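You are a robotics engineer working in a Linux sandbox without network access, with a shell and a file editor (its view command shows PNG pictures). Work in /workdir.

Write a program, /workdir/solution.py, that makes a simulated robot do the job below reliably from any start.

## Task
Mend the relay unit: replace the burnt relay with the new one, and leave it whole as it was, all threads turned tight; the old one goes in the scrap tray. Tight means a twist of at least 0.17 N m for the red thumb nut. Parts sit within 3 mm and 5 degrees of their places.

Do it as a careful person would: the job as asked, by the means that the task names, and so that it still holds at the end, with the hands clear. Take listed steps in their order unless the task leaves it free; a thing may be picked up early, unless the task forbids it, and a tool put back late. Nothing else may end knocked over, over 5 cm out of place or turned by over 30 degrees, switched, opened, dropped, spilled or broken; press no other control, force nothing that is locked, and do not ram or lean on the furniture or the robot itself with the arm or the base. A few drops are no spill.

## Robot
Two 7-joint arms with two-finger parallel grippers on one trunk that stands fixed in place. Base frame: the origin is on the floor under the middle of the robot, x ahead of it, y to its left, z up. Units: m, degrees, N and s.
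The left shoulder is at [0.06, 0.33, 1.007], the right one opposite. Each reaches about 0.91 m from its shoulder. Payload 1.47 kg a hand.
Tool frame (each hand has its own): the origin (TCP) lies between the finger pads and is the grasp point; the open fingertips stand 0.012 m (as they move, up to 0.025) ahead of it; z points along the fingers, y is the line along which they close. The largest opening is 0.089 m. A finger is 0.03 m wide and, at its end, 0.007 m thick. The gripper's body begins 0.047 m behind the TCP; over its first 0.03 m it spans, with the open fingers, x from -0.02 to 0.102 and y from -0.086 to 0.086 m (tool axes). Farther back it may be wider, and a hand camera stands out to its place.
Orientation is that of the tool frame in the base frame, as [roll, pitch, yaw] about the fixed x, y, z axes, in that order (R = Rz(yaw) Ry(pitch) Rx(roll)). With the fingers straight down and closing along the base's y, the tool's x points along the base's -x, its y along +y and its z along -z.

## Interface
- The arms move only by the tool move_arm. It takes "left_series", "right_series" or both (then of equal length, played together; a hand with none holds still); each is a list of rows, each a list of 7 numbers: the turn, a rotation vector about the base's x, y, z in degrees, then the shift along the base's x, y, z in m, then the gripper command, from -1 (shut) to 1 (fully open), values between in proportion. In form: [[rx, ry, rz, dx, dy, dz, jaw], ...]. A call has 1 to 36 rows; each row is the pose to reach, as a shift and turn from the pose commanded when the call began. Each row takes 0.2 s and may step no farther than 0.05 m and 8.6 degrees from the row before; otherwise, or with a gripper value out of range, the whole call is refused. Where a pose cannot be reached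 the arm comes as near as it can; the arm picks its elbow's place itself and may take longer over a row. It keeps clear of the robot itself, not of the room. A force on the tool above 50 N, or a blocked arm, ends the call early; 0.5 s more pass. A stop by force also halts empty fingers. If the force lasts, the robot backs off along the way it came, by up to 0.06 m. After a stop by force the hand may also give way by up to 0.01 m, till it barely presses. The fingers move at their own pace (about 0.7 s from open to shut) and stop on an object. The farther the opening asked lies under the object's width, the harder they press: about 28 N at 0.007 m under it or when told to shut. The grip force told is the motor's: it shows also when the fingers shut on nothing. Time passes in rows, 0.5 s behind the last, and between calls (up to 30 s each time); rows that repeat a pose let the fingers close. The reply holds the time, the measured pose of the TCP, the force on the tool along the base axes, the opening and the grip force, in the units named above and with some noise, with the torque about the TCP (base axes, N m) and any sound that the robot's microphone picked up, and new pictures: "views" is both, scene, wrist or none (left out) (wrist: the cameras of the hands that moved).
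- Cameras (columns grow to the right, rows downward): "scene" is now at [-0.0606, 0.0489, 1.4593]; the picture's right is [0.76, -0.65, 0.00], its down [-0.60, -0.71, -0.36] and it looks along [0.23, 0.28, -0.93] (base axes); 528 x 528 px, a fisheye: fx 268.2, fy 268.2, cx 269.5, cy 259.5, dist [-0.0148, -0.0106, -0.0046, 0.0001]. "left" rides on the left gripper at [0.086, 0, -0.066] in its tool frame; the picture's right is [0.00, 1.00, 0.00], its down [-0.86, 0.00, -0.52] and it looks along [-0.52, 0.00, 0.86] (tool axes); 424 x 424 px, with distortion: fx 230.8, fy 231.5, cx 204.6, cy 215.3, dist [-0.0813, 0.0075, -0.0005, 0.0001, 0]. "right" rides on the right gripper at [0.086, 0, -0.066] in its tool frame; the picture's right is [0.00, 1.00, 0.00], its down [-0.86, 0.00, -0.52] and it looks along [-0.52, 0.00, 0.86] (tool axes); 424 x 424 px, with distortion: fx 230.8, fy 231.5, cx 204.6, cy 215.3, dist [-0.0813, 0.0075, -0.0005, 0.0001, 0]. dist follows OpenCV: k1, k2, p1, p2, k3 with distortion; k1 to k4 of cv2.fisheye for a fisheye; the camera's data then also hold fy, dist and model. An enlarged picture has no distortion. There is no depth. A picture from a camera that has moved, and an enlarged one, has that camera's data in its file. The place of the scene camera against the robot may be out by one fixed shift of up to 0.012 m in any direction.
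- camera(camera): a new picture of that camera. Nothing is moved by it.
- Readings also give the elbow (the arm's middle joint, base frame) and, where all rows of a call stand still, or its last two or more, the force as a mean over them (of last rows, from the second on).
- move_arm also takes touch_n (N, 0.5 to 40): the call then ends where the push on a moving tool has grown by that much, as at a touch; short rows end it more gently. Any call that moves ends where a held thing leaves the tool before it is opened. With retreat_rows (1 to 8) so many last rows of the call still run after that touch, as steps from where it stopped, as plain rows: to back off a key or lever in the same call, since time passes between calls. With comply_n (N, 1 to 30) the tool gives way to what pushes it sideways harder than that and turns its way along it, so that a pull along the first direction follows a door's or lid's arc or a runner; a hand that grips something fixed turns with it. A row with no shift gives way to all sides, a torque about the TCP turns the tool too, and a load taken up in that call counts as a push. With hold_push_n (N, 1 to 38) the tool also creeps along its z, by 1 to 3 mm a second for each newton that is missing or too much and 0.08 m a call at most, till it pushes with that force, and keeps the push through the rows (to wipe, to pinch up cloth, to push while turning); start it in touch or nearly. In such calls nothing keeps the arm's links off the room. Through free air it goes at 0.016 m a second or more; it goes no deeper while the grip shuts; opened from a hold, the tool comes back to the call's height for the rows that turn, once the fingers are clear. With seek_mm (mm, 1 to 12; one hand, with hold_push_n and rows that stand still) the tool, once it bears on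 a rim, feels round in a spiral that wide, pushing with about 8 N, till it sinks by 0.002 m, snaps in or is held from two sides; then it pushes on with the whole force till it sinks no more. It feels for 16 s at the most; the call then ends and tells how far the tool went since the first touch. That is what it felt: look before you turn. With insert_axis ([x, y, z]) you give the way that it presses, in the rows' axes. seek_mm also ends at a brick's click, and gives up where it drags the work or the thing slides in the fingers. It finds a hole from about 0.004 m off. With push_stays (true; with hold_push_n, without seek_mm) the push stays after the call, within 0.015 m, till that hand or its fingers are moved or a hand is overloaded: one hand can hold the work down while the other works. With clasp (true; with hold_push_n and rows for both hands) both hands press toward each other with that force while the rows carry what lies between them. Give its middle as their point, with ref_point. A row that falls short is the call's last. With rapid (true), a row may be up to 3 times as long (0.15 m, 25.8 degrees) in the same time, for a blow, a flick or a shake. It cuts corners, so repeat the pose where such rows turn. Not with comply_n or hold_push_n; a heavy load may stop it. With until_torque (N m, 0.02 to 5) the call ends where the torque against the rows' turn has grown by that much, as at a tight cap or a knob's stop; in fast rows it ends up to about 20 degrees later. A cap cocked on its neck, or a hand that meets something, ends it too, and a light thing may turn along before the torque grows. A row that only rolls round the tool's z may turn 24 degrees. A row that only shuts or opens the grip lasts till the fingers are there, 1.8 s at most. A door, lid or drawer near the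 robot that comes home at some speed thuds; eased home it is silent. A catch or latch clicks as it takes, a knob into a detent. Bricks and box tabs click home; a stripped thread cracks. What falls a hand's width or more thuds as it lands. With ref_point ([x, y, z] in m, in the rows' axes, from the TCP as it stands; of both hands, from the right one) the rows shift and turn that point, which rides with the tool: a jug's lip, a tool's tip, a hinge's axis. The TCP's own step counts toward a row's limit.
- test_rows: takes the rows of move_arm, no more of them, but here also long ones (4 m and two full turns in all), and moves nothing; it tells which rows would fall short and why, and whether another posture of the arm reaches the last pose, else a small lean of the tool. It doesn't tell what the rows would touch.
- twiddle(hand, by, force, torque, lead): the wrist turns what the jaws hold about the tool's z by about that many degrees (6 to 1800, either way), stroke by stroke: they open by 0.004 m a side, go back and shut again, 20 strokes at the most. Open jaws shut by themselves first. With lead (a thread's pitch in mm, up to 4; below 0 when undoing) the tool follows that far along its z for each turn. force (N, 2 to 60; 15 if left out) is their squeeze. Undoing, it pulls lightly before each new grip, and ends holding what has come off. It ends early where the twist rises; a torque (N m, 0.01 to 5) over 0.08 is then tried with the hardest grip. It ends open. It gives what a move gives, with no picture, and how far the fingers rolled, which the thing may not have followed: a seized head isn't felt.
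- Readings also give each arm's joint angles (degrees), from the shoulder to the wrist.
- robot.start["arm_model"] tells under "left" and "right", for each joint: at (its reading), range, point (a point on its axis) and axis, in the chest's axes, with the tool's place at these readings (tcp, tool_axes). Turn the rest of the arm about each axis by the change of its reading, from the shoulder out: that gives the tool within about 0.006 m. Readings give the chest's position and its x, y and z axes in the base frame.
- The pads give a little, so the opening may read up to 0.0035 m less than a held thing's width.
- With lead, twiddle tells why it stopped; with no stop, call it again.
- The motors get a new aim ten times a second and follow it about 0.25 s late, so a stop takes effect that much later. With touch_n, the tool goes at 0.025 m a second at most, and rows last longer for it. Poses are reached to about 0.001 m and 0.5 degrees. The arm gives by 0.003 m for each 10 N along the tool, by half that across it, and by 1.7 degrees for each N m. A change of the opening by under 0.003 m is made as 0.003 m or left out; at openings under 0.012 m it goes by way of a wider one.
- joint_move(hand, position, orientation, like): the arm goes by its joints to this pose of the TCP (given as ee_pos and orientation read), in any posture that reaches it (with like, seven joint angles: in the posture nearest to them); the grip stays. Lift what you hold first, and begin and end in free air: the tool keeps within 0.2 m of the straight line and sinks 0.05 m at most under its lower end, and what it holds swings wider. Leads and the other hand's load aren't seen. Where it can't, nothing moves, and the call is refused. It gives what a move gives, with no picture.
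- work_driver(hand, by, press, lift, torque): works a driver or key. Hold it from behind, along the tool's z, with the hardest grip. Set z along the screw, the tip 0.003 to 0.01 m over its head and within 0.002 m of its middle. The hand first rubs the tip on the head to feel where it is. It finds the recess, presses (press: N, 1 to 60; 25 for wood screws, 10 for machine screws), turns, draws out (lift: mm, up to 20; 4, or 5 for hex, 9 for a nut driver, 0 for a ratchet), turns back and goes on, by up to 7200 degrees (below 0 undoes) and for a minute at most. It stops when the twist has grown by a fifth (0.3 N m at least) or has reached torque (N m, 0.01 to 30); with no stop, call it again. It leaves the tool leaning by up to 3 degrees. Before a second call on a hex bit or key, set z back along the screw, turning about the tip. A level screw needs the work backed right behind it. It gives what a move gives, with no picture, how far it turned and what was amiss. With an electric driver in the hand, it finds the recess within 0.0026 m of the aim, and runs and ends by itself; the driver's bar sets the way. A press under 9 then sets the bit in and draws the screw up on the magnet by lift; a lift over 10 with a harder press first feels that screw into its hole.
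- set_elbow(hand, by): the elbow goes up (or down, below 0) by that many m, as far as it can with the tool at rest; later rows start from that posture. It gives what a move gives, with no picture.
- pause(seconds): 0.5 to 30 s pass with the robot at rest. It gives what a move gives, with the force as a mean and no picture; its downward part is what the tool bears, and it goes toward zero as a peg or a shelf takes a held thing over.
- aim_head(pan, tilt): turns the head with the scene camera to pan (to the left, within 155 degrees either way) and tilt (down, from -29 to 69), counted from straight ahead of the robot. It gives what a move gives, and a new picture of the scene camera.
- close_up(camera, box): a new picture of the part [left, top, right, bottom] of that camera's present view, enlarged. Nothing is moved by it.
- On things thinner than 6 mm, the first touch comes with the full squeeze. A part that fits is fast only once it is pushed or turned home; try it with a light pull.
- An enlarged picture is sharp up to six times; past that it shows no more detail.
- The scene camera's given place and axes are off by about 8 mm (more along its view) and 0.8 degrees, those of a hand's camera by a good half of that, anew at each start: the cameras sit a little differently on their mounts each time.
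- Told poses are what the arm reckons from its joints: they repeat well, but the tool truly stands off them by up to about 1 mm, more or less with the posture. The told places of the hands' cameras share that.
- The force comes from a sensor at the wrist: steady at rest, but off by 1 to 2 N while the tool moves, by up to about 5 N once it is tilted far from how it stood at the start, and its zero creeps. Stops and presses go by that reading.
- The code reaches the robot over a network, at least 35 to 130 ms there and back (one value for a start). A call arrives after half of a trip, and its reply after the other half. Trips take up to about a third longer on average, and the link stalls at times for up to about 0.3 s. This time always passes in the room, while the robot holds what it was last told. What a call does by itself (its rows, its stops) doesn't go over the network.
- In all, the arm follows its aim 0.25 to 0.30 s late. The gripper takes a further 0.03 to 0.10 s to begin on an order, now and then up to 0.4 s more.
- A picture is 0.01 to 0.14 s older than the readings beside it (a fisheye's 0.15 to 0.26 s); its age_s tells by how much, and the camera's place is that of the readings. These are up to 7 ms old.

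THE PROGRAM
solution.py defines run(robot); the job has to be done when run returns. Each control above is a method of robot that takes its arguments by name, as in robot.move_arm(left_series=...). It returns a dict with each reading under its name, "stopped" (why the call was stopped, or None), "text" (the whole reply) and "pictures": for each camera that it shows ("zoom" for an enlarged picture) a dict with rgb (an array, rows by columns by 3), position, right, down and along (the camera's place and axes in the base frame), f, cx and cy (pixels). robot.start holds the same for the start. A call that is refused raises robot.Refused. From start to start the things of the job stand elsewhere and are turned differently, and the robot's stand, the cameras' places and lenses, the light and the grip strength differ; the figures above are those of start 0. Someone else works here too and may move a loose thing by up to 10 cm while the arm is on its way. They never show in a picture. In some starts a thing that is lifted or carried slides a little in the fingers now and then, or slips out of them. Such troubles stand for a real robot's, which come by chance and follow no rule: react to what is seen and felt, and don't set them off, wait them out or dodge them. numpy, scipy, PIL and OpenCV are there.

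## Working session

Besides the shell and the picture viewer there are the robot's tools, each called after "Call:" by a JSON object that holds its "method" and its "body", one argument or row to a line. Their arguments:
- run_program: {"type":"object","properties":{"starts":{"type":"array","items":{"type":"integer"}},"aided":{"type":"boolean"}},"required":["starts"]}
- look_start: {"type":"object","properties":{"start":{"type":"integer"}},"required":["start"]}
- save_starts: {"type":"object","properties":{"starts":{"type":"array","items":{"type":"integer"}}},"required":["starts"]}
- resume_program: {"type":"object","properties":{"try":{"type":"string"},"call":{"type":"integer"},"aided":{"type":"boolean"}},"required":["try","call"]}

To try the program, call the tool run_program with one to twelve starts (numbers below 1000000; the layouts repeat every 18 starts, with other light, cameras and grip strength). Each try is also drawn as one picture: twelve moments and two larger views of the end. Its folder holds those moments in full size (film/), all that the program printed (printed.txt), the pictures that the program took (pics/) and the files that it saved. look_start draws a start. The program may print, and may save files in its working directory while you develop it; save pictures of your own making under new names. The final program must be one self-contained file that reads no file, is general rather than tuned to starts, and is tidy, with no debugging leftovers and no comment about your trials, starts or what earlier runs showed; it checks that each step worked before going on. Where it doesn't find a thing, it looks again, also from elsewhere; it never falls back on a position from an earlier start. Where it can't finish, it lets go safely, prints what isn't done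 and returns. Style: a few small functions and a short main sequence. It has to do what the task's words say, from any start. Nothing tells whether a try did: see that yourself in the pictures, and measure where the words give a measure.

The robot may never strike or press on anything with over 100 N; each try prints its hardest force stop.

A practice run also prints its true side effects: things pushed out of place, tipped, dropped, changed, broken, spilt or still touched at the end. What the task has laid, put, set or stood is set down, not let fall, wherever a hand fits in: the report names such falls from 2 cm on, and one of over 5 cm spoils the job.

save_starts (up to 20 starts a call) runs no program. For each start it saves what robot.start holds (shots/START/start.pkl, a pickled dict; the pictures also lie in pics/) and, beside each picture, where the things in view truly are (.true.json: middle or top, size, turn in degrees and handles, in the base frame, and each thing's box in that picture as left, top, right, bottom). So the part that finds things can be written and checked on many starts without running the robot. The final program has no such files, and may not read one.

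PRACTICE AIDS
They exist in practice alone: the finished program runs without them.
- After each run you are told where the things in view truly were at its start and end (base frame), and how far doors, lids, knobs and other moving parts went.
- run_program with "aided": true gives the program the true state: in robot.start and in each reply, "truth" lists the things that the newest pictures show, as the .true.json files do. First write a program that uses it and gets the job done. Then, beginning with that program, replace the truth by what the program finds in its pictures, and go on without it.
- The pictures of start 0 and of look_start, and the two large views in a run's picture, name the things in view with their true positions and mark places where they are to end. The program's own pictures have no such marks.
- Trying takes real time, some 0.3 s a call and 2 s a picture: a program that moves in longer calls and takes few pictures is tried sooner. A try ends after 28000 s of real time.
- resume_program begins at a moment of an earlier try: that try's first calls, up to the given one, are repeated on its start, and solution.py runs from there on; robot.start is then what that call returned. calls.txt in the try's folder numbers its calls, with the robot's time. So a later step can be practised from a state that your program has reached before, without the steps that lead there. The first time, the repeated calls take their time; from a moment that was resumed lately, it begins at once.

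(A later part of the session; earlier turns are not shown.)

```bash
cd /workdir; cat dev/src/b_arm.py dev/src/c_site.py
```

```text
# ---------------------------------------------------------------- moving

class Arm:
    """One arm with its hand and camera.

    pose: as measured; pos and attitude: as commanded; load: the kind it holds; held: its pose in the hand.
    """

    DOWN = Rotation.from_euler('y', 180, degrees=True)

    def __init__(self, robot, side):
        self.robot, self.side = robot, side
        self.sign = 1 if side == 'left' else -1
        self.shoulder = np.array([0.06, 0.33 * self.sign, 1.007])
        self.opening, self.load, self.held = WIDEST, None, None
        self.mount, self.bench_tint = np.zeros(6), 0.68
        self.note(robot.start)
        self.first_pose, self.first_view = self.pose, View(robot.start['pictures'][side], self.mount)

    def note(self, reply, aim=None):
        """Take in the readings after a call that was to end at the aim; returns why it stopped, or ''."""
        rot = Rotation.from_euler('xyz', reply[self.side + '_orientation'], degrees=True) * self.DOWN
        self.pose, self.gap = Pose(np.array(reply[self.side + '_ee_pos']), rot), reply[self.side + '_finger_gap']
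        stopped = reply['stopped'] or ''
        off = 0 if stopped or aim is None else np.linalg.norm(aim.pos - self.pose.pos)
        self.pos, rot = aim if 0 < off < 0.004 else self.pose
        self.attitude = rot.as_euler('ZYX', degrees=True)
        wound = heading(self.pos - self.shoulder) + self.sign * (reply[self.side + '_joint angles'][6] + 180)
        self.attitude[0] = wound + wrapped(self.attitude[0] - wound)
        if self.load and (self.gap < 0.004 or 'left the tool' in stopped):
            name, self.load = self.load.name, None
            raise Trouble(f'the {name} slipped out of the fingers')
        if off > 0.015:
            raise Trouble(f'the {self.side} arm fell short')
        return stopped

    def play(self, rows, **options):
        """One call through rows of (x, y, z, yaw, tilt, roll)."""
        jaw, back = 2 * min(self.opening / WIDEST, 1) - 1, turn(*self.attitude).inv()
        series = [[*(turn(*row[3:]) * back).as_rotvec(degrees=True), *(row[:3] - self.pos), jaw] for row in rows]
        reply = self.robot.move_arm(**{self.side + '_series': np.array(series).tolist()}, **options)
        return self.note(reply, None if 'hold_push_n' in options else Pose(rows[-1][:3], turn(*rows[-1][3:])))

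    def stay(self, rows=1, **options):
        return self.play([np.append(self.pos, self.attitude)] * rows, **options)

    def follow(self, route, step=0.03, **options):
        """Go through waypoints (x, y, z, yaw, tilt, roll) in rows no longer than step; a repeated one is a short halt."""
        route = np.vstack([np.append(self.pos, self.attitude), route])
        legs = np.diff(route, axis=0)
        costs = np.maximum(np.linalg.norm(legs[:, :3], axis=1) / step, np.abs(legs[:, 3:]).sum(axis=1) / 7.5)
        marks = np.append(0, np.cumsum(np.where(costs > 0, costs, 1)))
        stops = np.linspace(0, marks[-1], int(np.ceil(marks[-1])) + 1)[1:]
        rows = np.transpose([np.interp(stops, marks, column) for column in route.T])
        most = 22 if np.ptp(route[:, 3]) > 160 else 36
        for part in np.array_split(rows, -(-len(rows) // most)):
            stopped = self.play(part, **options)
            if stopped and not options:
                raise Trouble(f'the {self.side} arm was stopped: {stopped}')
            if stopped:
                return stopped
        return ''

    def go(self, pos, attitude=None, **options):
        return self.follow([np.append(pos, self.attitude if attitude is None else attitude)], **options)

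    def swing(self, pos, yaw):
        """Go by the joints to a posture with the elbow straight over the arm, away from the walls."""
        if abs(self.gap - self.opening) > 0.003:
            self.stay()
        bearing = self.sign * heading(pos - self.shoulder)
        like = [-bearing, 10, 0, 110, 0, 60, self.sign * yaw - bearing - 180]
        reply = self.robot.joint_move(hand=self.side, position=pos.tolist(), orientation=[180, 0, yaw - 180],
                                      like=np.array(like).tolist())
        if self.note(reply, Pose(pos, turn(yaw))):
            raise Trouble(f'the {self.side} arm was stopped')

    def feel(self, z, force=2.5, step=0.001):
        """Go straight up or down to that height; true if something stopped the hand before."""
        return bool(self.go(at_height(self.pos, z), step=step, touch_n=force))

    def jaws(self, opening):
        self.opening, self.load = opening, None
        self.stay()

    def grip(self, kind, pose):
        self.jaws(0)
        if self.gap < 0.004:
            raise Trouble(f'the fingers missed the {kind.name}')
        self.load, self.held = kind, Pose(local(pose.pos, self.pose) * [1, 0, 1], self.pose.rot.inv() * pose.rot)

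    def release(self):
        self.jaws(self.opening or self.gap + 0.012)
        self.go(self.pos + 0.035 * Z)
        if self.attitude[1] > 25:
            self.go(self.pos + 0.03 * Z, (self.attitude[0], 0, 0))

    def look(self, point=None, size=0.04):
        """An undistorted picture: the whole view, or the part within size of a point."""
        first = self.first_view
        frame = np.array(first.picture['rgb'].shape[1::-1])
        middle, half = frame / 2, frame.min() / 2
        if point is not None:
            point = placed(local(point, self.pose), self.first_pose)
            off = first.project(point) - first.centre
            off *= 1 + first.picture['dist'][0] * min(off @ off / first.focal ** 2, 2)
            half = np.clip(size * first.scale(point), 36, half)
            middle = np.clip(first.centre + off, half, frame - half)
        corners = np.append(middle - half, middle + half).astype(int).tolist()
        picture = self.robot.close_up(camera=self.side, box=corners)['pictures']['zoom']
        return View(picture, self.mount, colour_masks(picture['rgb'], self.bench_tint))

    def overreach(self, pos, attitude):
        """By how much a pose lies beyond the arm's easy reach."""
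        wrist = pos + 0.247 * turn(*attitude).apply(Z) - self.shoulder
        return np.hypot(np.hypot(*wrist[:2]) - 0.076, wrist[2]) - 0.635

    def within_reach(self, pos, attitude=(0, 0, 0)):
        inward = (self.shoulder - pos) * [1, 1, 0]
        while self.overreach(pos, attitude) > -0.01:
            pos = pos + 0.01 * inward
        return pos

    def wound(self, pos, yaw):
        """The nearest yaw that the wrist can take at that place, within its one turn."""
        stop = heading(pos - self.shoulder)
        return stop + self.sign * np.clip(self.sign * (yaw - stop) % 360, 14, 346)

    def shape(self, opening):
        """Points on the underside of the hand, the wrist and the load, from the TCP."""
        slabs = [box(0.032, opening + 0.016, -0.0255, -0.0255), box(0.032, opening + 0.03, -0.008, -0.008),
                 box(0.034, opening + 0.08, 0.02, 0.02), box(0.122, 0.04, 0.047, 0.047) - 0.041 * X,
                 box(0.07, 0.1, 0.07, 0.07), box(0.11, 0.11, 0.11, 0.11) + 0.01 * X, box(0.1, 0.1, 0.2, 0.2)]
        points = [filled(slab) for slab in slabs]
        if self.load:
            points.append(placed(filled(self.load.body, 0.01), self.held))
        return np.vstack(points)


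class Site:
    """Both arms, the unit and the parts in it, and maps of the bench round it as it was last seen."""

    CELL = 0.0025
    CARD_SLOPE = 2.6

    def __init__(self, robot):
        self.left, self.right = Arm(robot, 'left'), Arm(robot, 'right')
        self.level, self.socket = BENCH, None
        self.gripped, self.failed_grasps = set(), []

    def measure(self, studs):
        """Set the unit's pose from the middles of its two tight nuts, the left one first."""
        self.studs = studs
        self.unit = Pose(np.mean(studs, axis=0) - NUT_LEVEL * Z, turn(heading(studs[0] - studs[1]) - 90))
        self.level, self.across = self.unit.pos[2], (yaw_of(self.unit) + WORK_YAW, 0, 0)
        self.relays = [Pose(self.at(0, k * SOCKET_SPACING, RELAY_LEVEL), self.unit.rot) for k in (-1, 0, 1)]
        self.cover = self.cover_seat = Pose(self.at(0, 0, COVER_LEVEL), turn(*self.across))

    def at(self, x, y, z=0):
        return placed([x, y, z], self.unit)

    def cells(self, points):
        return (points - self.corner)[..., 1::-1] / self.CELL

    def unit_boxes(self):
        """The unit without its cover: feet, base, sockets, relays and the two posts."""
        posts = [box(0.024, 0.024, 0, 0.081) + side * STUD_SPACING / 2 * Y for side in (1, -1)]
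        boxes = [box(0.024, 0.205, 0, 0.006), box(0.058, 0.17, 0, 0.022), box(0.036, 0.126, 0, 0.035),
                 box(0.028, 0.112, 0, RELAY_TOP)]
        return [placed(corners, self.unit) for corners in boxes + posts]

    def remap(self, view):
        """Map the bench, the loose things, the leaning card and the wall from a high view."""
        self.view, self.corner = view, self.unit.pos - [0.35, 0.45, 0]
        grid = self.corner + self.CELL * np.moveaxis(np.indices((260, 380, 1)), 0, -1)[:, :, 0]
        teal, tray = view.read('teal', grid) > 0.5, view.read('yellow', grid) > 0.5
        wide = np.argwhere(opened(teal[1:-1, 1:-1], 10)) + 1
        self.bench = paint(np.zeros(teal.shape), wide[:, ::-1], 1)
        kinds = [teal, view.read('red', grid) > 0.3, ndimage.binary_erosion(tray, iterations=5), tray]
        self.loose = ndimage.grey_opening(np.select(kinds, [0, 0.015, 0.004, 0.023], 0.045), 3)
        self.forget(np.vstack(self.unit_boxes() + [placed(COVER.body, self.cover_seat)]))
        patches, _ = ndimage.label(opened((view.read('pale', grid) > 0.5) * self.loose * self.bench > 0, 3))
        card = np.argwhere((patches > 0) & (np.bincount(patches.ravel())[patches] * self.CELL ** 2 > 0.003))
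        card = paint(0 * self.bench, card[:, ::-1], 1) if len(card) else 0 * self.bench
        self.tall = self.CARD_SLOPE * self.CELL * np.cumsum(np.maximum.accumulate(card), axis=0).clip(0, 42)
        self.bench[self.tall > 0.02] = 0
        self.tall[:, wide[:, 1].max():] = 1

    def forget(self, corners):
        """Take a thing off the map of loose things."""
        paint(self.loose, self.cells(self.view.behind(grown(corners, 0.009), self.level)), 0)

    def searchable(self, view, kind):
        """The pixels of a picture that look at the bench, less the fitted parts that look like that kind."""
        pixels = np.moveaxis(np.indices(view.masks['teal'].shape)[::-1], 0, -1)
        mask = sample(self.bench, self.cells(view.onto(pixels, self.level)))
        fitted = {NUT: [stud + cylinder(0.014, -0.004, 0.012) for stud in self.studs], COVER: self.unit_boxes()}
        for corners in fitted.get(kind, [placed(1.1 * NEW.body, pose) for pose in self.relays]):
            paint(mask, view.project(corners), 0)
        return mask

    def heights(self, margin):
        """How high things stand, and within the margin round them."""
        heights = np.maximum(self.loose, self.tall)
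        for corners in self.unit_boxes() + ([placed(COVER.body, self.cover)] if self.cover else []):
            heights = np.maximum(heights, paint(0 * heights, self.cells(corners), corners[:, 2].max() - self.level))
        return self.level + ndimage.grey_dilation(heights, 2 * round(margin / self.CELL) + 1)

    def lowest(self, heights, shape, pos, attitude):
        """The lowest height of the TCP over this place at which the shape clears everything."""
        points = turn(*attitude).apply(shape)
        return np.max(sample(heights, self.cells(points + pos)) - points[:, 2])

    def hub(self, arm):
        """A place in free air where the arm changes between high poses and the work."""
        return arm.within_reach(self.at(-0.05, -0.1 * (arm is self.right), 0.16)), WORK_YAW * arm.sign

    def travel(self, arm, pos, attitude, margin=0.01):
        """Go to a pose, or as low over it as is clear. A load is kept low; an empty hand goes high."""
        if arm.pos[2] > self.level + 0.25 and not arm.load:
            arm.swing(*self.hub(arm))
        start, end = np.append(arm.pos, arm.attitude), np.append(pos, attitude)
        route = np.linspace(start, end, 2 + int(max(apart(start, end) / 0.008, np.abs(end - start)[3:].max() / 5)))
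        heights, shape = self.heights(margin), arm.shape(max(arm.gap, arm.opening))
        cautious = np.maximum(heights, self.level + (0.014 if arm.load or len(route) == 2 else 0.085))
        need = [self.lowest(cautious, shape, way[:3], way[3:]) + margin for way in route]
        need = np.maximum(ndimage.maximum_filter1d(need, 3), pos[2] if arm.load else route[:, 2])
        route[:, 2] = np.minimum(np.maximum.accumulate(need), np.maximum.accumulate(need[::-1])[::-1])
        if route[:, 2].max() > self.level + 0.33:
            raise Trouble('the way is blocked')
        end[2] = route[-1, 2] if arm.load else max(pos[2], self.lowest(heights, shape, pos, attitude) + margin)
        arm.follow([route[0], *route, route[-1], end], step=0.016 if arm.load else 0.035)

    def rise(self, arm, pos, yaw):
        """Take an empty hand to a high pose."""
        if arm.pos[2] < self.level + 0.25:
            hub, hub_yaw = self.hub(arm)
            self.travel(arm, hub, (hub_yaw, 0, 0))
        arm.swing(pos, yaw)

    def rest(self, arm):
        self.rise(arm, np.array([0.42, 0.27 * arm.sign, BENCH + 0.35]), 20 * arm.sign)

    def free_spot(self, arm, wish, attitude, radius, length=0):
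        """The clear place nearest to the wish where the arm can leave a thing, long along its hand's x."""
        heights, shape = self.heights(0.005), arm.shape(0.05)
        room = self.CELL * ndimage.distance_transform_edt((heights < self.level + 0.002) * self.bench)
        along = turn(attitude[0]).apply(np.outer([-0.5, -0.25, 0, 0.25, 0.5], length * X))
        spots = filled(box(0.3, 0.6, 0, 0), 0.01) + self.at(-0.1, 0, 0.035)
        spots = spots[sample(room, self.cells(spots[:, None] + along)).min(axis=1) > radius]
        for spot in sorted(spots, key=lambda spot: apart(spot, self.at(*wish))):
            if (self.lowest(heights, shape, spot, attitude) < spot[2]
                    and self.left.overreach(spot, (0, 0, 0)) < -0.02 and arm.overreach(spot, attitude) < 0):
                return spot
        raise Trouble('there is no free place on the bench')


# ---------------------------------------------------------------- finding

def find_nuts(site):
    """The two nuts on the unit, the left one first; those printed on the card have no bench round them."""
    arm = site.left
    arm.opening = 0
    for x, y in ((0.47, 0.18), (0.55, 0.05), (0.4, 0.25)):
        site.rise(arm, np.array([x, y, BENCH + 0.35]), 0)
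        view = arm.look()
        arm.bench_tint = np.median(tint_of(view.picture['rgb'])[view.masks['teal'] > 0])
        view.masks, ring = colour_masks(view.picture['rgb'], arm.bench_tint), cylinder(0.03, 0, 0)
        reds = [p for p in blobs(NUT, view, BENCH + NUT_LEVEL) if view.read('teal', p + ring).mean() > 0.15]
        for pair in itertools.combinations(reds, 2):
            if abs(apart(*pair) - STUD_SPACING) < 0.012 and view.read('pale', np.mean(pair, axis=0) + ring).mean() < 0.5:
                return sorted(pair, key=lambda p: -p[1]), view
    raise Trouble('the unit is not to be seen')


def sight_nut(arm, stud):
    view = arm.look(stud, 0.03)
    found = [p for p in blobs(NUT, view, stud[2]) if apart(p, stud) < 0.025]
    if not found:
        raise Trouble('a nut on the unit is not to be seen')
    return view.picture, fit(NUT, [view], Pose(found[0], turn(0)), [X, Y, (found[0] - view.eye) / 0.1])[0].pos


def solve_mount(sightings, studs):
    """The camera's mounting error and the nuts' places that agree with all sightings (picture, place, stud)."""
    def errors(guess):
        nuts = np.column_stack([guess[6:].reshape(2, 2), [studs[0][2]] * 2])
        result = [*guess[:3] / 0.007, *guess[3:6] / 0.005, (apart(*nuts) - STUD_SPACING) / 0.0005]
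        for picture, place, index in sightings:
            told, true = View(picture, np.zeros(6)), View(picture, guess[:6])
            result += [*(true.project(nuts[index]) - told.project(place)) / told.focal / 0.0015,
                       np.log(true.scale(nuts[index]) / told.scale(place)) / (0.08 * np.linalg.norm(place - told.eye))]
        return result

    best = optimize.least_squares(errors, np.r_[np.zeros(6), studs[0][:2], studs[1][:2]], x_scale=0.01, loss='soft_l1').x
    return best[:6], [np.append(place, studs[0][2]) for place in best[6:].reshape(2, 2)]


def feel_top(site):
    """Touch the unit with shut fingers, over the socket once that is known; how high over the bench that was."""
    arm, zero = site.left, site.level + FINGERTIP
    arm.opening = 0
    site.travel(arm, at_height((site.socket or site.unit).pos, zero + 0.11), site.across)
    arm.feel(zero + COVER_TOP + 0.016, step=0.003) or arm.feel(zero + RELAY_TOP - 0.008, 2)
    top = arm.pos[2] - zero
    arm.go(arm.pos + 0.02 * Z)
    return top


def survey(site, lookout=LOOKOUTS[0]):
    """A view of the bench from above; from the first lookout it is also mapped anew."""
    arm = site.left
    arm.opening = 0
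    site.rise(arm, arm.within_reach(site.at(*lookout[:3])), lookout[3])
    view = arm.look()
    if lookout is LOOKOUTS[0]:
        site.remap(view)
    return view


def inspect(site, kind, point):
    """The pose of a thing near the point, from two close views, or None if it isn't there."""
    arm, views, seen = site.left, [], []
    arm.opening = 0.07
    for side in (0.045, -0.025):
        site.travel(arm, arm.within_reach(at_height(point + side * Y, site.level + 0.145)), (WORK_YAW, 0, 0))
        view = arm.look(point, 0.045 + kind.radius)
        near = [p for p in blobs(kind, view, point[2], site.searchable(view, kind)) if apart(p, point) < 0.05]
        if near:
            views, seen = views + [view], seen + [min(near, key=lambda p: apart(p, point))]
    if not views:
        return None
    in_tray = kind is not TRAY and views[0].read('yellow', seen[0] + cylinder(0.028, 0, 0)).mean() > 0.5
    pose, score = best_pose(kind, views, seen[0], site.level + 0.004 * in_tray)
    if score < 0.6 and kind.foot and len(views) == 2:
        height = min(site.level + np.arange(0.005, 0.11, 0.002),
                     key=lambda z: apart(views[0].behind(seen[0], z), views[1].behind(seen[1], z)))
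        free_pose, free_score = best_pose(kind, views, views[0].behind(seen[0], height))
        if free_score > score + 0.12:
            pose, score = free_pose, free_score
    if score < 0.3:
        return None
    if kind is not TRAY:
        site.forget(placed(kind.body, pose))
    if kind is COVER:
        site.cover = pose
    return pose


def find(site, kind, near=None):
    """The pose of a loose thing of that kind, or None."""
    for lookout in LOOKOUTS:
        view = survey(site, lookout)
        points = blobs(kind, view, site.level + np.ptp(kind.body[:, 2]) / 2, site.searchable(view, kind))
        for point in sorted(points, key=lambda p: apart(p, site.unit.pos if near is None else near))[:3]:
            pose = inspect(site, kind, point)
            if pose:
                return pose
    return None


# ---------------------------------------------------------------- picking and placing

def plan_grasp(site, kind, pose, arms, yaws, tilt=0, shifts=(0,), leans=(0,), most=0.002, wish=WORK_YAW):
    """The best of these ways to take a thing, or None if the hand would have to stay more than most too high."""
    corners, heights, plans = placed(kind.body, pose), site.heights(0), []
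    under = paint(np.zeros(heights.shape), site.cells(grown(corners, 0.004)), 1) > 0
    heights[under] = np.minimum(heights[under], corners[:, 2].min())
    for arm, yaw, lean in itertools.product(arms, yaws, leans):
        yaw = arm.wound(pose.pos, yaw)
        outward = np.radians(heading(pose.pos - arm.shoulder) - yaw)
        attitude = (yaw, tilt - lean * np.cos(outward), lean * np.sin(outward))
        hand = turn(*attitude)
        askew = kind.askew(pose.rot.inv().apply(hand.apply(Y)))
        failures = sum(apart(pos, pose.pos) < 0.015 and abs(line @ hand.apply(Y)) > 0.92 for pos, line in site.failed_grasps)
        if askew > 50 or arm.overreach(pose.pos + 0.04 * Z, attitude) > 0:
            continue
        for spare in (0.018, 0.008):
            opening = min(np.ptp(corners @ hand.apply(Y)) + spare, WIDEST)
            shape = arm.shape(opening)
            for shift in shifts:
                offset = hand.apply([shift, 0, kind.grip])
                rise = max(0, site.lowest(heights, shape, pose.pos + offset, attitude) + 0.001 - pose.pos[2] - offset[2])
                cost = (rise / 0.002 + askew / 8 + lean / 4 + abs(shift) / 0.004 + (spare < 0.01) + (arm is site.right)
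                        + 3 * failures + abs(wrapped(arm.sign * yaw - wish)) / 200)
                if rise < most:
                    plans.append((cost, Grasp(arm, offset + min(rise, 0.2 * kind.width) * Z, attitude, opening)))
    return min(plans, key=lambda plan: plan[0], default=(0, None))[1]


def take(site, kind, pose, grasp, lift=0.008):
    """Lower the open fingers round a thing, grip it and draw it straight up."""
    arm, goal = grasp.arm, pose.pos + grasp.offset
    arm.opening = grasp.opening
    site.travel(arm, goal + 0.025 * Z, grasp.attitude)
    site.failed_grasps.append((pose.pos, turn(*grasp.attitude).apply(Y)))
    if arm.feel(goal[2], 4, 0.004) and arm.pos[2] > goal[2] + 0.2 * kind.width:
        raise Trouble(f'the fingers met something over the {kind.name}')
    arm.grip(kind, pose)
    site.gripped.add(kind)
    if arm.feel(arm.pos[2] + lift, 30 if kind in (NEW, BURNT) else 8, 0.004):
        arm.feel(goal[2], 10)
        arm.release()
        raise Trouble(f'the {kind.name} is stuck')
    site.failed_grasps.pop()
    if kind is COVER:
        site.cover = None


def pick(site, kind, pose, grasp):
    """Come over a loose thing, see that it's still there, and take it."""
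    arm = grasp.arm
    arm.opening = grasp.opening
    site.travel(arm, pose.pos + grasp.offset + 0.055 * Z, grasp.attitude)
    seen, score = fit(kind, [arm.look(pose.pos, 0.02 + kind.radius)], pose, [X, Y], (), (0.006, 0.003, 0.001))
    if score < 0.15 or apart(seen.pos, pose.pos) > 0.012:
        raise Trouble(f'the {kind.name} is no longer where it was')
    take(site, kind, seen if arm is site.left and kind is not COVER and score > 0.6 else pose, grasp)


def put(site, arm, place, attitude, check=None):
    """Carry the load over a place, lower it till it bears, and let go."""
    kind, hand = arm.load, turn(*attitude)
    bottom = hand.apply(placed(kind.body, arm.held))[:, 2].min()
    goal = at_height(place - hand.apply(arm.held.pos), site.level - bottom)
    site.travel(arm, goal, attitude)
    if check and arm.look(place, 0.08).read('teal', check).mean() > 0.1:
        raise Trouble(f'the place for the {kind.name} has been moved')
    arm.feel(goal[2] + 0.009, 4, 0.004) or arm.feel(goal[2] - 0.015)
    if kind is COVER:
        site.cover = Pose(placed(arm.held.pos, arm.pose), arm.pose.rot * arm.held.rot)
    arm.release()


def any_grasp(site, kind, pose, arms):
    """A grasp for a thing that may lie in any way and in a tight place."""
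    yaws = yaw_of(pose) + np.arange(0, 360, 15)
    grasp = plan_grasp(site, kind, pose, arms, yaws, 0, (0, -0.005, 0.005, -0.009, 0.009), (0, 10, 20), most=0.1)
    if grasp is None:
        raise Trouble(f'the {kind.name} is out of reach')
    return grasp


def tipping_spot(site, arm, kind):
    """Where the hand has room to tip a thing, or to turn the cover."""
    if kind is COVER:
        return site.free_spot(arm, (-0.1, 0), site.across, 0.04, 0.12)
    return site.free_spot(arm, (-0.16, -0.05), (TIP_YAW, TIP_TILT, 0), 0.05)


def move_aside(site, kind, pose):
    """Take a thing from wherever it lies to the open bench, and turn it there the way the next grasp needs."""
    grasp = any_grasp(site, kind, pose, [site.left, site.right])
    arm, spot = grasp.arm, tipping_spot(site, site.left, kind)
    yaw = grasp.attitude[0] - yaw_of(pose) + (TIP_YAW + 180 if tipped(pose) > 20 else WORK_YAW)
    if arm is site.right:
        site.rest(site.left)
    pick(site, kind, pose, grasp)
    put(site, arm, spot, (arm.wound(spot, yaw), *grasp.attitude[1:]))
    if arm is site.right:
        site.rest(arm)


def tip_up(site, kind, pose):
    """Tip a lying thing toward upright by up to a quarter turn; false if it doesn't lie ready for that."""
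    spot = tipping_spot(site, site.left, kind)
    if kind is COVER or tipped(pose) < 20 or apart(pose.pos, spot) > 0.03:
        return False
    turns = [180] if tipped(pose) < 160 else range(0, 360, 10 if kind is NUT else 90)
    yaws = [yaw_of(pose) + angle for angle in turns if abs(wrapped(yaw_of(pose) + angle - TIP_YAW)) < 46]
    tilt, shift = (-10, -0.007) if kind is NUT else (-25, 0)
    grasp = plan_grasp(site, kind, pose, [site.left], yaws, tilt, [shift], most=0.006, wish=TIP_YAW)
    if grasp:
        pick(site, kind, pose, grasp)
        put(site, site.left, spot, (TIP_YAW, min(tilt + tipped(pose), TIP_TILT), 0))
    return bool(grasp)


def make_ready(site, kind, near=None, wish=WORK_YAW):
    """Bring a loose thing upright to where the left hand can take it squarely; returns its pose and that grasp.

    wish: the hand's best yaw, counted from the thing's.
    """
    for _ in range(8):
        pose = find(site, kind, near)
        if pose is None:
            raise Trouble(f'the {kind.name} is not to be seen')
        if tipped(pose) < 5 and pose.pos[2] < site.level + 0.035:
            yaws = yaw_of(pose) + np.arange(0, 360, 20 if kind is NUT else 180)
            grasp = plan_grasp(site, kind, pose, [site.left], yaws, wish=yaw_of(pose) + wish if kind is NEW else WORK_YAW)
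            if grasp:
                return pose, grasp
        if not tip_up(site, kind, pose):
            move_aside(site, kind, pose)
    raise Trouble(f'the {kind.name} will not stand up')


def bring(site, kind, seat):
    """Fetch a loose thing and hold it over its seat; returns the TCP's height when it's seated."""
    arm = site.left
    pose, grasp = make_ready(site, kind, seat.pos, WORK_YAW - yaw_of(seat))
    half_turns = round((grasp.attitude[0] - yaw_of(pose)) / 180) if kind is NEW else 0
    attitude = (arm.wound(seat.pos, yaw_of(seat) + 180 * half_turns), 0, 0)
    pick(site, kind, pose, grasp)
    if abs(arm.gap - kind.width) > 0.003:
        raise Trouble(f'the {kind.name} is held askew')
    site.travel(arm, seat.pos - turn(*attitude).apply(arm.held.pos), attitude)
    if kind is NUT:
        held = Pose(placed(arm.held.pos, arm.pose), arm.pose.rot)
        held, score = fit(kind, [arm.look(held.pos, 0.032)], held, arm.pose.rot.as_matrix().T)
        if score > 0.5:
            arm.held = Pose(local(held.pos, arm.pose) * [1, 0, 1], arm.held.rot)
    goal = seat.pos - turn(*attitude).apply(arm.held.pos)
    arm.go(at_height(goal, arm.pos[2]))
    return goal[2]


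def seat(arm, height, force):
    """Lower the load onto its seat, feeling round for it if it stops short; true if it got down."""
    arm.feel(height + 0.016, 3, 0.004) or arm.feel(height - 0.008)
    if arm.pos[2] > height + 0.003:
        arm.stay(5, hold_push_n=force, seek_mm=4)
    return arm.pos[2] < height + 0.003
```

```bash
cd /workdir; cat dev/src/d_job.py; cat dev/build.sh; cat dev/lg.sh; ls dev
```

```text
# ---------------------------------------------------------------- the steps
# Each looks first, returns true if it finds its work done, and else does the next piece of it.

def spread_arms(site):
    """Bring the right hand out of the way, and the left one away from the wall."""
    site.right.go([0.42, -0.27, BENCH + 0.35])
    site.left.go([0.42, 0.15, BENCH + 0.35])
    site.rest(site.right)
    return True


def find_unit(site):
    """Find the unit, and measure it and the left camera's mount by looking from several sides and by touch."""
    arm = site.left
    arm.mount = np.zeros(6)
    studs, view = find_nuts(site)
    site.measure(studs)
    site.remap(view)
    sightings = [(*sight_nut(arm, studs[index]), index) for index in (0, 1)]
    arm.opening = 0.07
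    for index, yaw in ((1, 130), (1, 5), (0, 5), (0, 65), (0, 130)):
        site.travel(arm, studs[index] + 0.05 * Z, (yaw, 0, 0))
        sightings.append((*sight_nut(arm, studs[index]), index))
    rise = feel_top(site) - COVER_TOP
    if abs(rise) > 0.014:
        raise Trouble('the top of the unit was not felt')
    arm.mount, studs = solve_mount(sightings, [stud + rise * Z for stud in studs])
    site.measure(studs)
    return True


def nut_rise(site, stud):
    """How far the nut on a stud stands over its seat, or None if there's none."""
    arm = site.left
    arm.opening = 0.038
    site.travel(arm, stud + 0.05 * Z, (NUT_YAW, 0, 0))
    pose, score = fit(NUT, [arm.look(stud, 0.03)], Pose(stud + 0.003 * Z, turn(0)), [Z])
    return pose.pos[2] - stud[2] if score > 0.4 else None


def twiddle(site, stud, rise, **arguments):
    arm = site.left
    if arm.feel(stud[2] + NUT.grip + max(rise, 0), 4, 0.004):
        raise Trouble('the fingers met the nut')
    return arm.note(arm.robot.twiddle(hand=arm.side, force=30, **arguments))


def clear_cover(site, view):
    """Take a loose nut off the top of the cover; false if there's none."""
    top = paint(0 * view.masks['red'], view.project(placed(1.1 * COVER.body, site.cover_seat) + 0.01 * Z), 1)
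    for point in blobs(NUT, view, site.level + NUT_LEVEL, top * site.searchable(view, NUT)):
        pose = inspect(site, NUT, point)
        if pose and pose.pos[2] > site.level + RELAY_TOP:
            move_aside(site, NUT, pose)
            return True
    return False


def take_nut_off(site, index):
    arm, stud = site.left, site.studs[index]
    view = survey(site)
    rise = nut_rise(site, stud)
    if rise is None:
        return not clear_cover(site, view)
    if 'come off' not in twiddle(site, stud, rise, by=-1800, lead=-PITCH_MM):
        arm.release()
        return False
    arm.grip(NUT, Pose(arm.pos - NUT.grip * Z, turn(0)))
    if arm.feel(stud[2] + 0.017 + NUT.grip, 5, 0.002):
        arm.release()
        return False
    attitude = (arm.wound(stud, arm.attitude[0] - 50), 0, 0)
    put(site, arm, site.free_spot(arm, (-0.065, 0.125 * (1 - 2 * index)), attitude, 0.025), attitude)
    return False


def lift_cover(site, top):
    """Take the cover, whose top was felt at that height, from the unit to the bench."""
    site.cover = Pose(site.cover_seat.pos + max(top - COVER_TOP, 0) * Z, site.cover_seat.rot)
    spot = site.free_spot(site.left, (-0.09, 0.01), site.across, 0.04, 0.12)
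    grasp = Grasp(site.left, COVER.grip * Z, site.across, WIDEST - 0.01)
    take(site, COVER, site.cover, grasp, site.level + 0.109 - site.cover.pos[2])
    put(site, site.left, spot, site.across)


def take_cover_off(site):
    survey(site)
    top = feel_top(site)
    if top < RELAY_TOP + 0.003:
        return True
    lift_cover(site, top)
    return False


def find_burnt_socket(site):
    """Which relay is burnt; its neighbours show which way round the new one goes in."""
    arm, top = site.left, filled(box(0.02, 0.02, 0.0125, 0.0125), 0.002)
    arm.opening = 0.07
    site.travel(arm, site.at(0, 0.03, 0.15), site.across)
    view = arm.look(site.at(0, 0, RELAY_TOP), 0.075)
    burnt, *sound = sorted(site.relays, key=lambda pose: np.median(view.read('bright', placed(top, pose))))
    if any(view.read('vivid', placed(top, pose)).mean() < 0.5 for pose in sound):
        raise Trouble('the relays are not to be seen')
    site.socket, site.relays = Pose(burnt.pos, keyed(view, sound[-1]).rot), sound
    return True


def scrap_old_relay(site):
    arm, tray = site.left, find(site, TRAY)
    if tray is None:
        raise Trouble('the tray is not to be seen')
    if BURNT not in site.gripped:
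        take(site, BURNT, site.socket, Grasp(arm, BURNT.grip * Z, site.across, 0.046), 0.02)
    else:
        pose = inspect(site, BURNT, tray.pos) or find(site, BURNT) or site.socket
        if np.all(np.abs(local(pose.pos, tray)) < [0.042, 0.032, 0.022]):
            return True
        pick(site, BURNT, pose, any_grasp(site, BURNT, pose, [arm]))
    floor = placed(filled(0.8 * TRAY.body * [1, 1, 0]), tray)
    put(site, arm, tray.pos, (WORK_YAW, *arm.attitude[1:]), floor)
    return False


def plug_in_new_relay(site):
    arm = site.left
    height = bring(site, NEW, site.socket)
    seat(arm, height, 22)
    if not arm.feel(arm.pos[2] + 0.01, 9, 0.0006):
        raise Trouble('the new relay does not go in')
    arm.feel(height - 0.015, 20)
    arm.release()
    return abs(feel_top(site) - RELAY_TOP) < 0.003


def put_cover_on(site):
    top = feel_top(site)
    if abs(top - COVER_TOP) < 0.002:
        site.cover = site.cover_seat
        return True
    if top > COVER_TOP:
        survey(site)
        lift_cover(site, top)
    seat(site.left, bring(site, COVER, site.cover_seat), 8)
    site.left.release()
    return False


def put_nut_on(site, index):
    arm, stud = site.left, site.studs[index]
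    survey(site)
    rise = nut_rise(site, stud)
    if rise is None:
        if not seat(arm, bring(site, NUT, Pose(stud + THREAD_LENGTH * Z, turn(NUT_YAW + 45))), 8):
            raise Trouble('the nut does not go onto its stud')
        arm.go(arm.pos, (NUT_YAW - 60, 0, 0), hold_push_n=4)
        arm.release()
        return False
    tight = 'torque' in twiddle(site, stud, rise, by=1800, lead=PITCH_MM, torque=TIGHT)
    arm.release()
    rise = nut_rise(site, stud) if tight else None
    return rise is not None and rise < 0.002


def let_go(site):
    """Set down what a hand still holds, and get the hands clear."""
    for arm in (site.left, site.right):
        if arm.load and not arm.feel(arm.pos[2] + 0.015, 8, 0.004):
            attitude = (arm.attitude[0], min(arm.attitude[1], 20), arm.attitude[2])
            put(site, arm, site.free_spot(arm, (-0.1, -0.05), attitude, 0.04, 0.12 * (arm.load is COVER)), attitude)
        elif arm.pos[2] < site.level + 0.12:
            arm.release()
    if site.right.pos[2] < site.level + 0.25:
        site.rest(site.right)


def withdraw(site):
    let_go(site)
    site.rest(site.left)
    return True


def attempt(site, step, *arguments):
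    """Go on with a step till it finds its work done; after trouble, let go and look again."""
    troubled = False
    for _ in range(12):
        try:
            if troubled:
                let_go(site)
            troubled = False
            if step(site, *arguments):
                return True
        except (Trouble, site.left.robot.Refused) as trouble:
            print(f'{trouble}; looking again')
            troubled = True
    return False


STEPS = [('make room for the arms', spread_arms),
         ('find the unit', find_unit),
         ('stand the new relay up', make_ready, NEW),
         ('take the left nut off', take_nut_off, 0),
         ('take the right nut off', take_nut_off, 1),
         ('take the cover off', take_cover_off),
         ('find the burnt relay', find_burnt_socket),
         ('put the burnt relay in the scrap tray', scrap_old_relay),
         ('plug the new relay in', plug_in_new_relay),
         ('put the cover on', put_cover_on),
         ('tighten the left nut', put_nut_on, 0),
         ('tighten the right nut', put_nut_on, 1),
         ('see that the burnt relay is still in the tray', scrap_old_relay)]


def run(robot):
    site = Site(robot)
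    for number, (_, *step) in enumerate(STEPS):
        if not attempt(site, *step):
            print('Not done:', '; '.join(name for name, *_ in STEPS[number:]))
            break
    else:
        print('The relay unit is mended.')
    attempt(site, withdraw)
#!/bin/bash
# build.sh final | build.sh [drops dict]
cd /workdir
if [ "$1" = final ]; then cat dev/src/*.py > solution.py; else cat dev/src/*.py dev/wrap.py > solution.py; [ -n "$1" ] && echo "_DROPS = $1" >> solution.py; fi
python3 -m py_compile solution.py && python3 -m pyflakes solution.py 2>/dev/null | grep -v "_sys\|_pickle" ; wc -l solution.py
#!/bin/bash
# lg.sh dir t0 t1 [width]
awk -v a=$2 -v b=$3 '{ if ($2 ~ /^t[0-9]/) t=substr($2,2)+0; if (t>=a && t<=b) print }' /workdir/runs/$1/log.txt | sed -e "s/ TRUTH.*//" -e "s/ JOINTS.*//" -e "s/ move_arm//" -e "s/'left_series': /L/; s/'right_series': /R/; s/; the commanded pose .*//; s/ close_up {}//; s/ (left hand)//; s/: the force on the tool changed by as much as was asked/ touch/; s/'//g; s/, /,/g" | cut -c1-${4:-200}
build.sh
ed.py
exp3.py
exp4.py
exp5.py
geo.py
kin.py
lg.sh
lib.py
lib2.py
m.png
m2.png
m3.png
m_left0.png
m_left1.png
m_right0.png
m_right1.png
m_scene0.png
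m_scene1.png
mont.py
mounts.pkl
pr.sh
src
t_cal.py
t_col.py
t_elbow.py
t_elbow2.py
t_hand.py
t_ik.py
t_map.py
t_pose.py
t_rel.py
t_site.py
t_start.py
t_tint.py
t_tip.py
t_tip2.py
t_x.py
tl.py
v1
wrap.py
```

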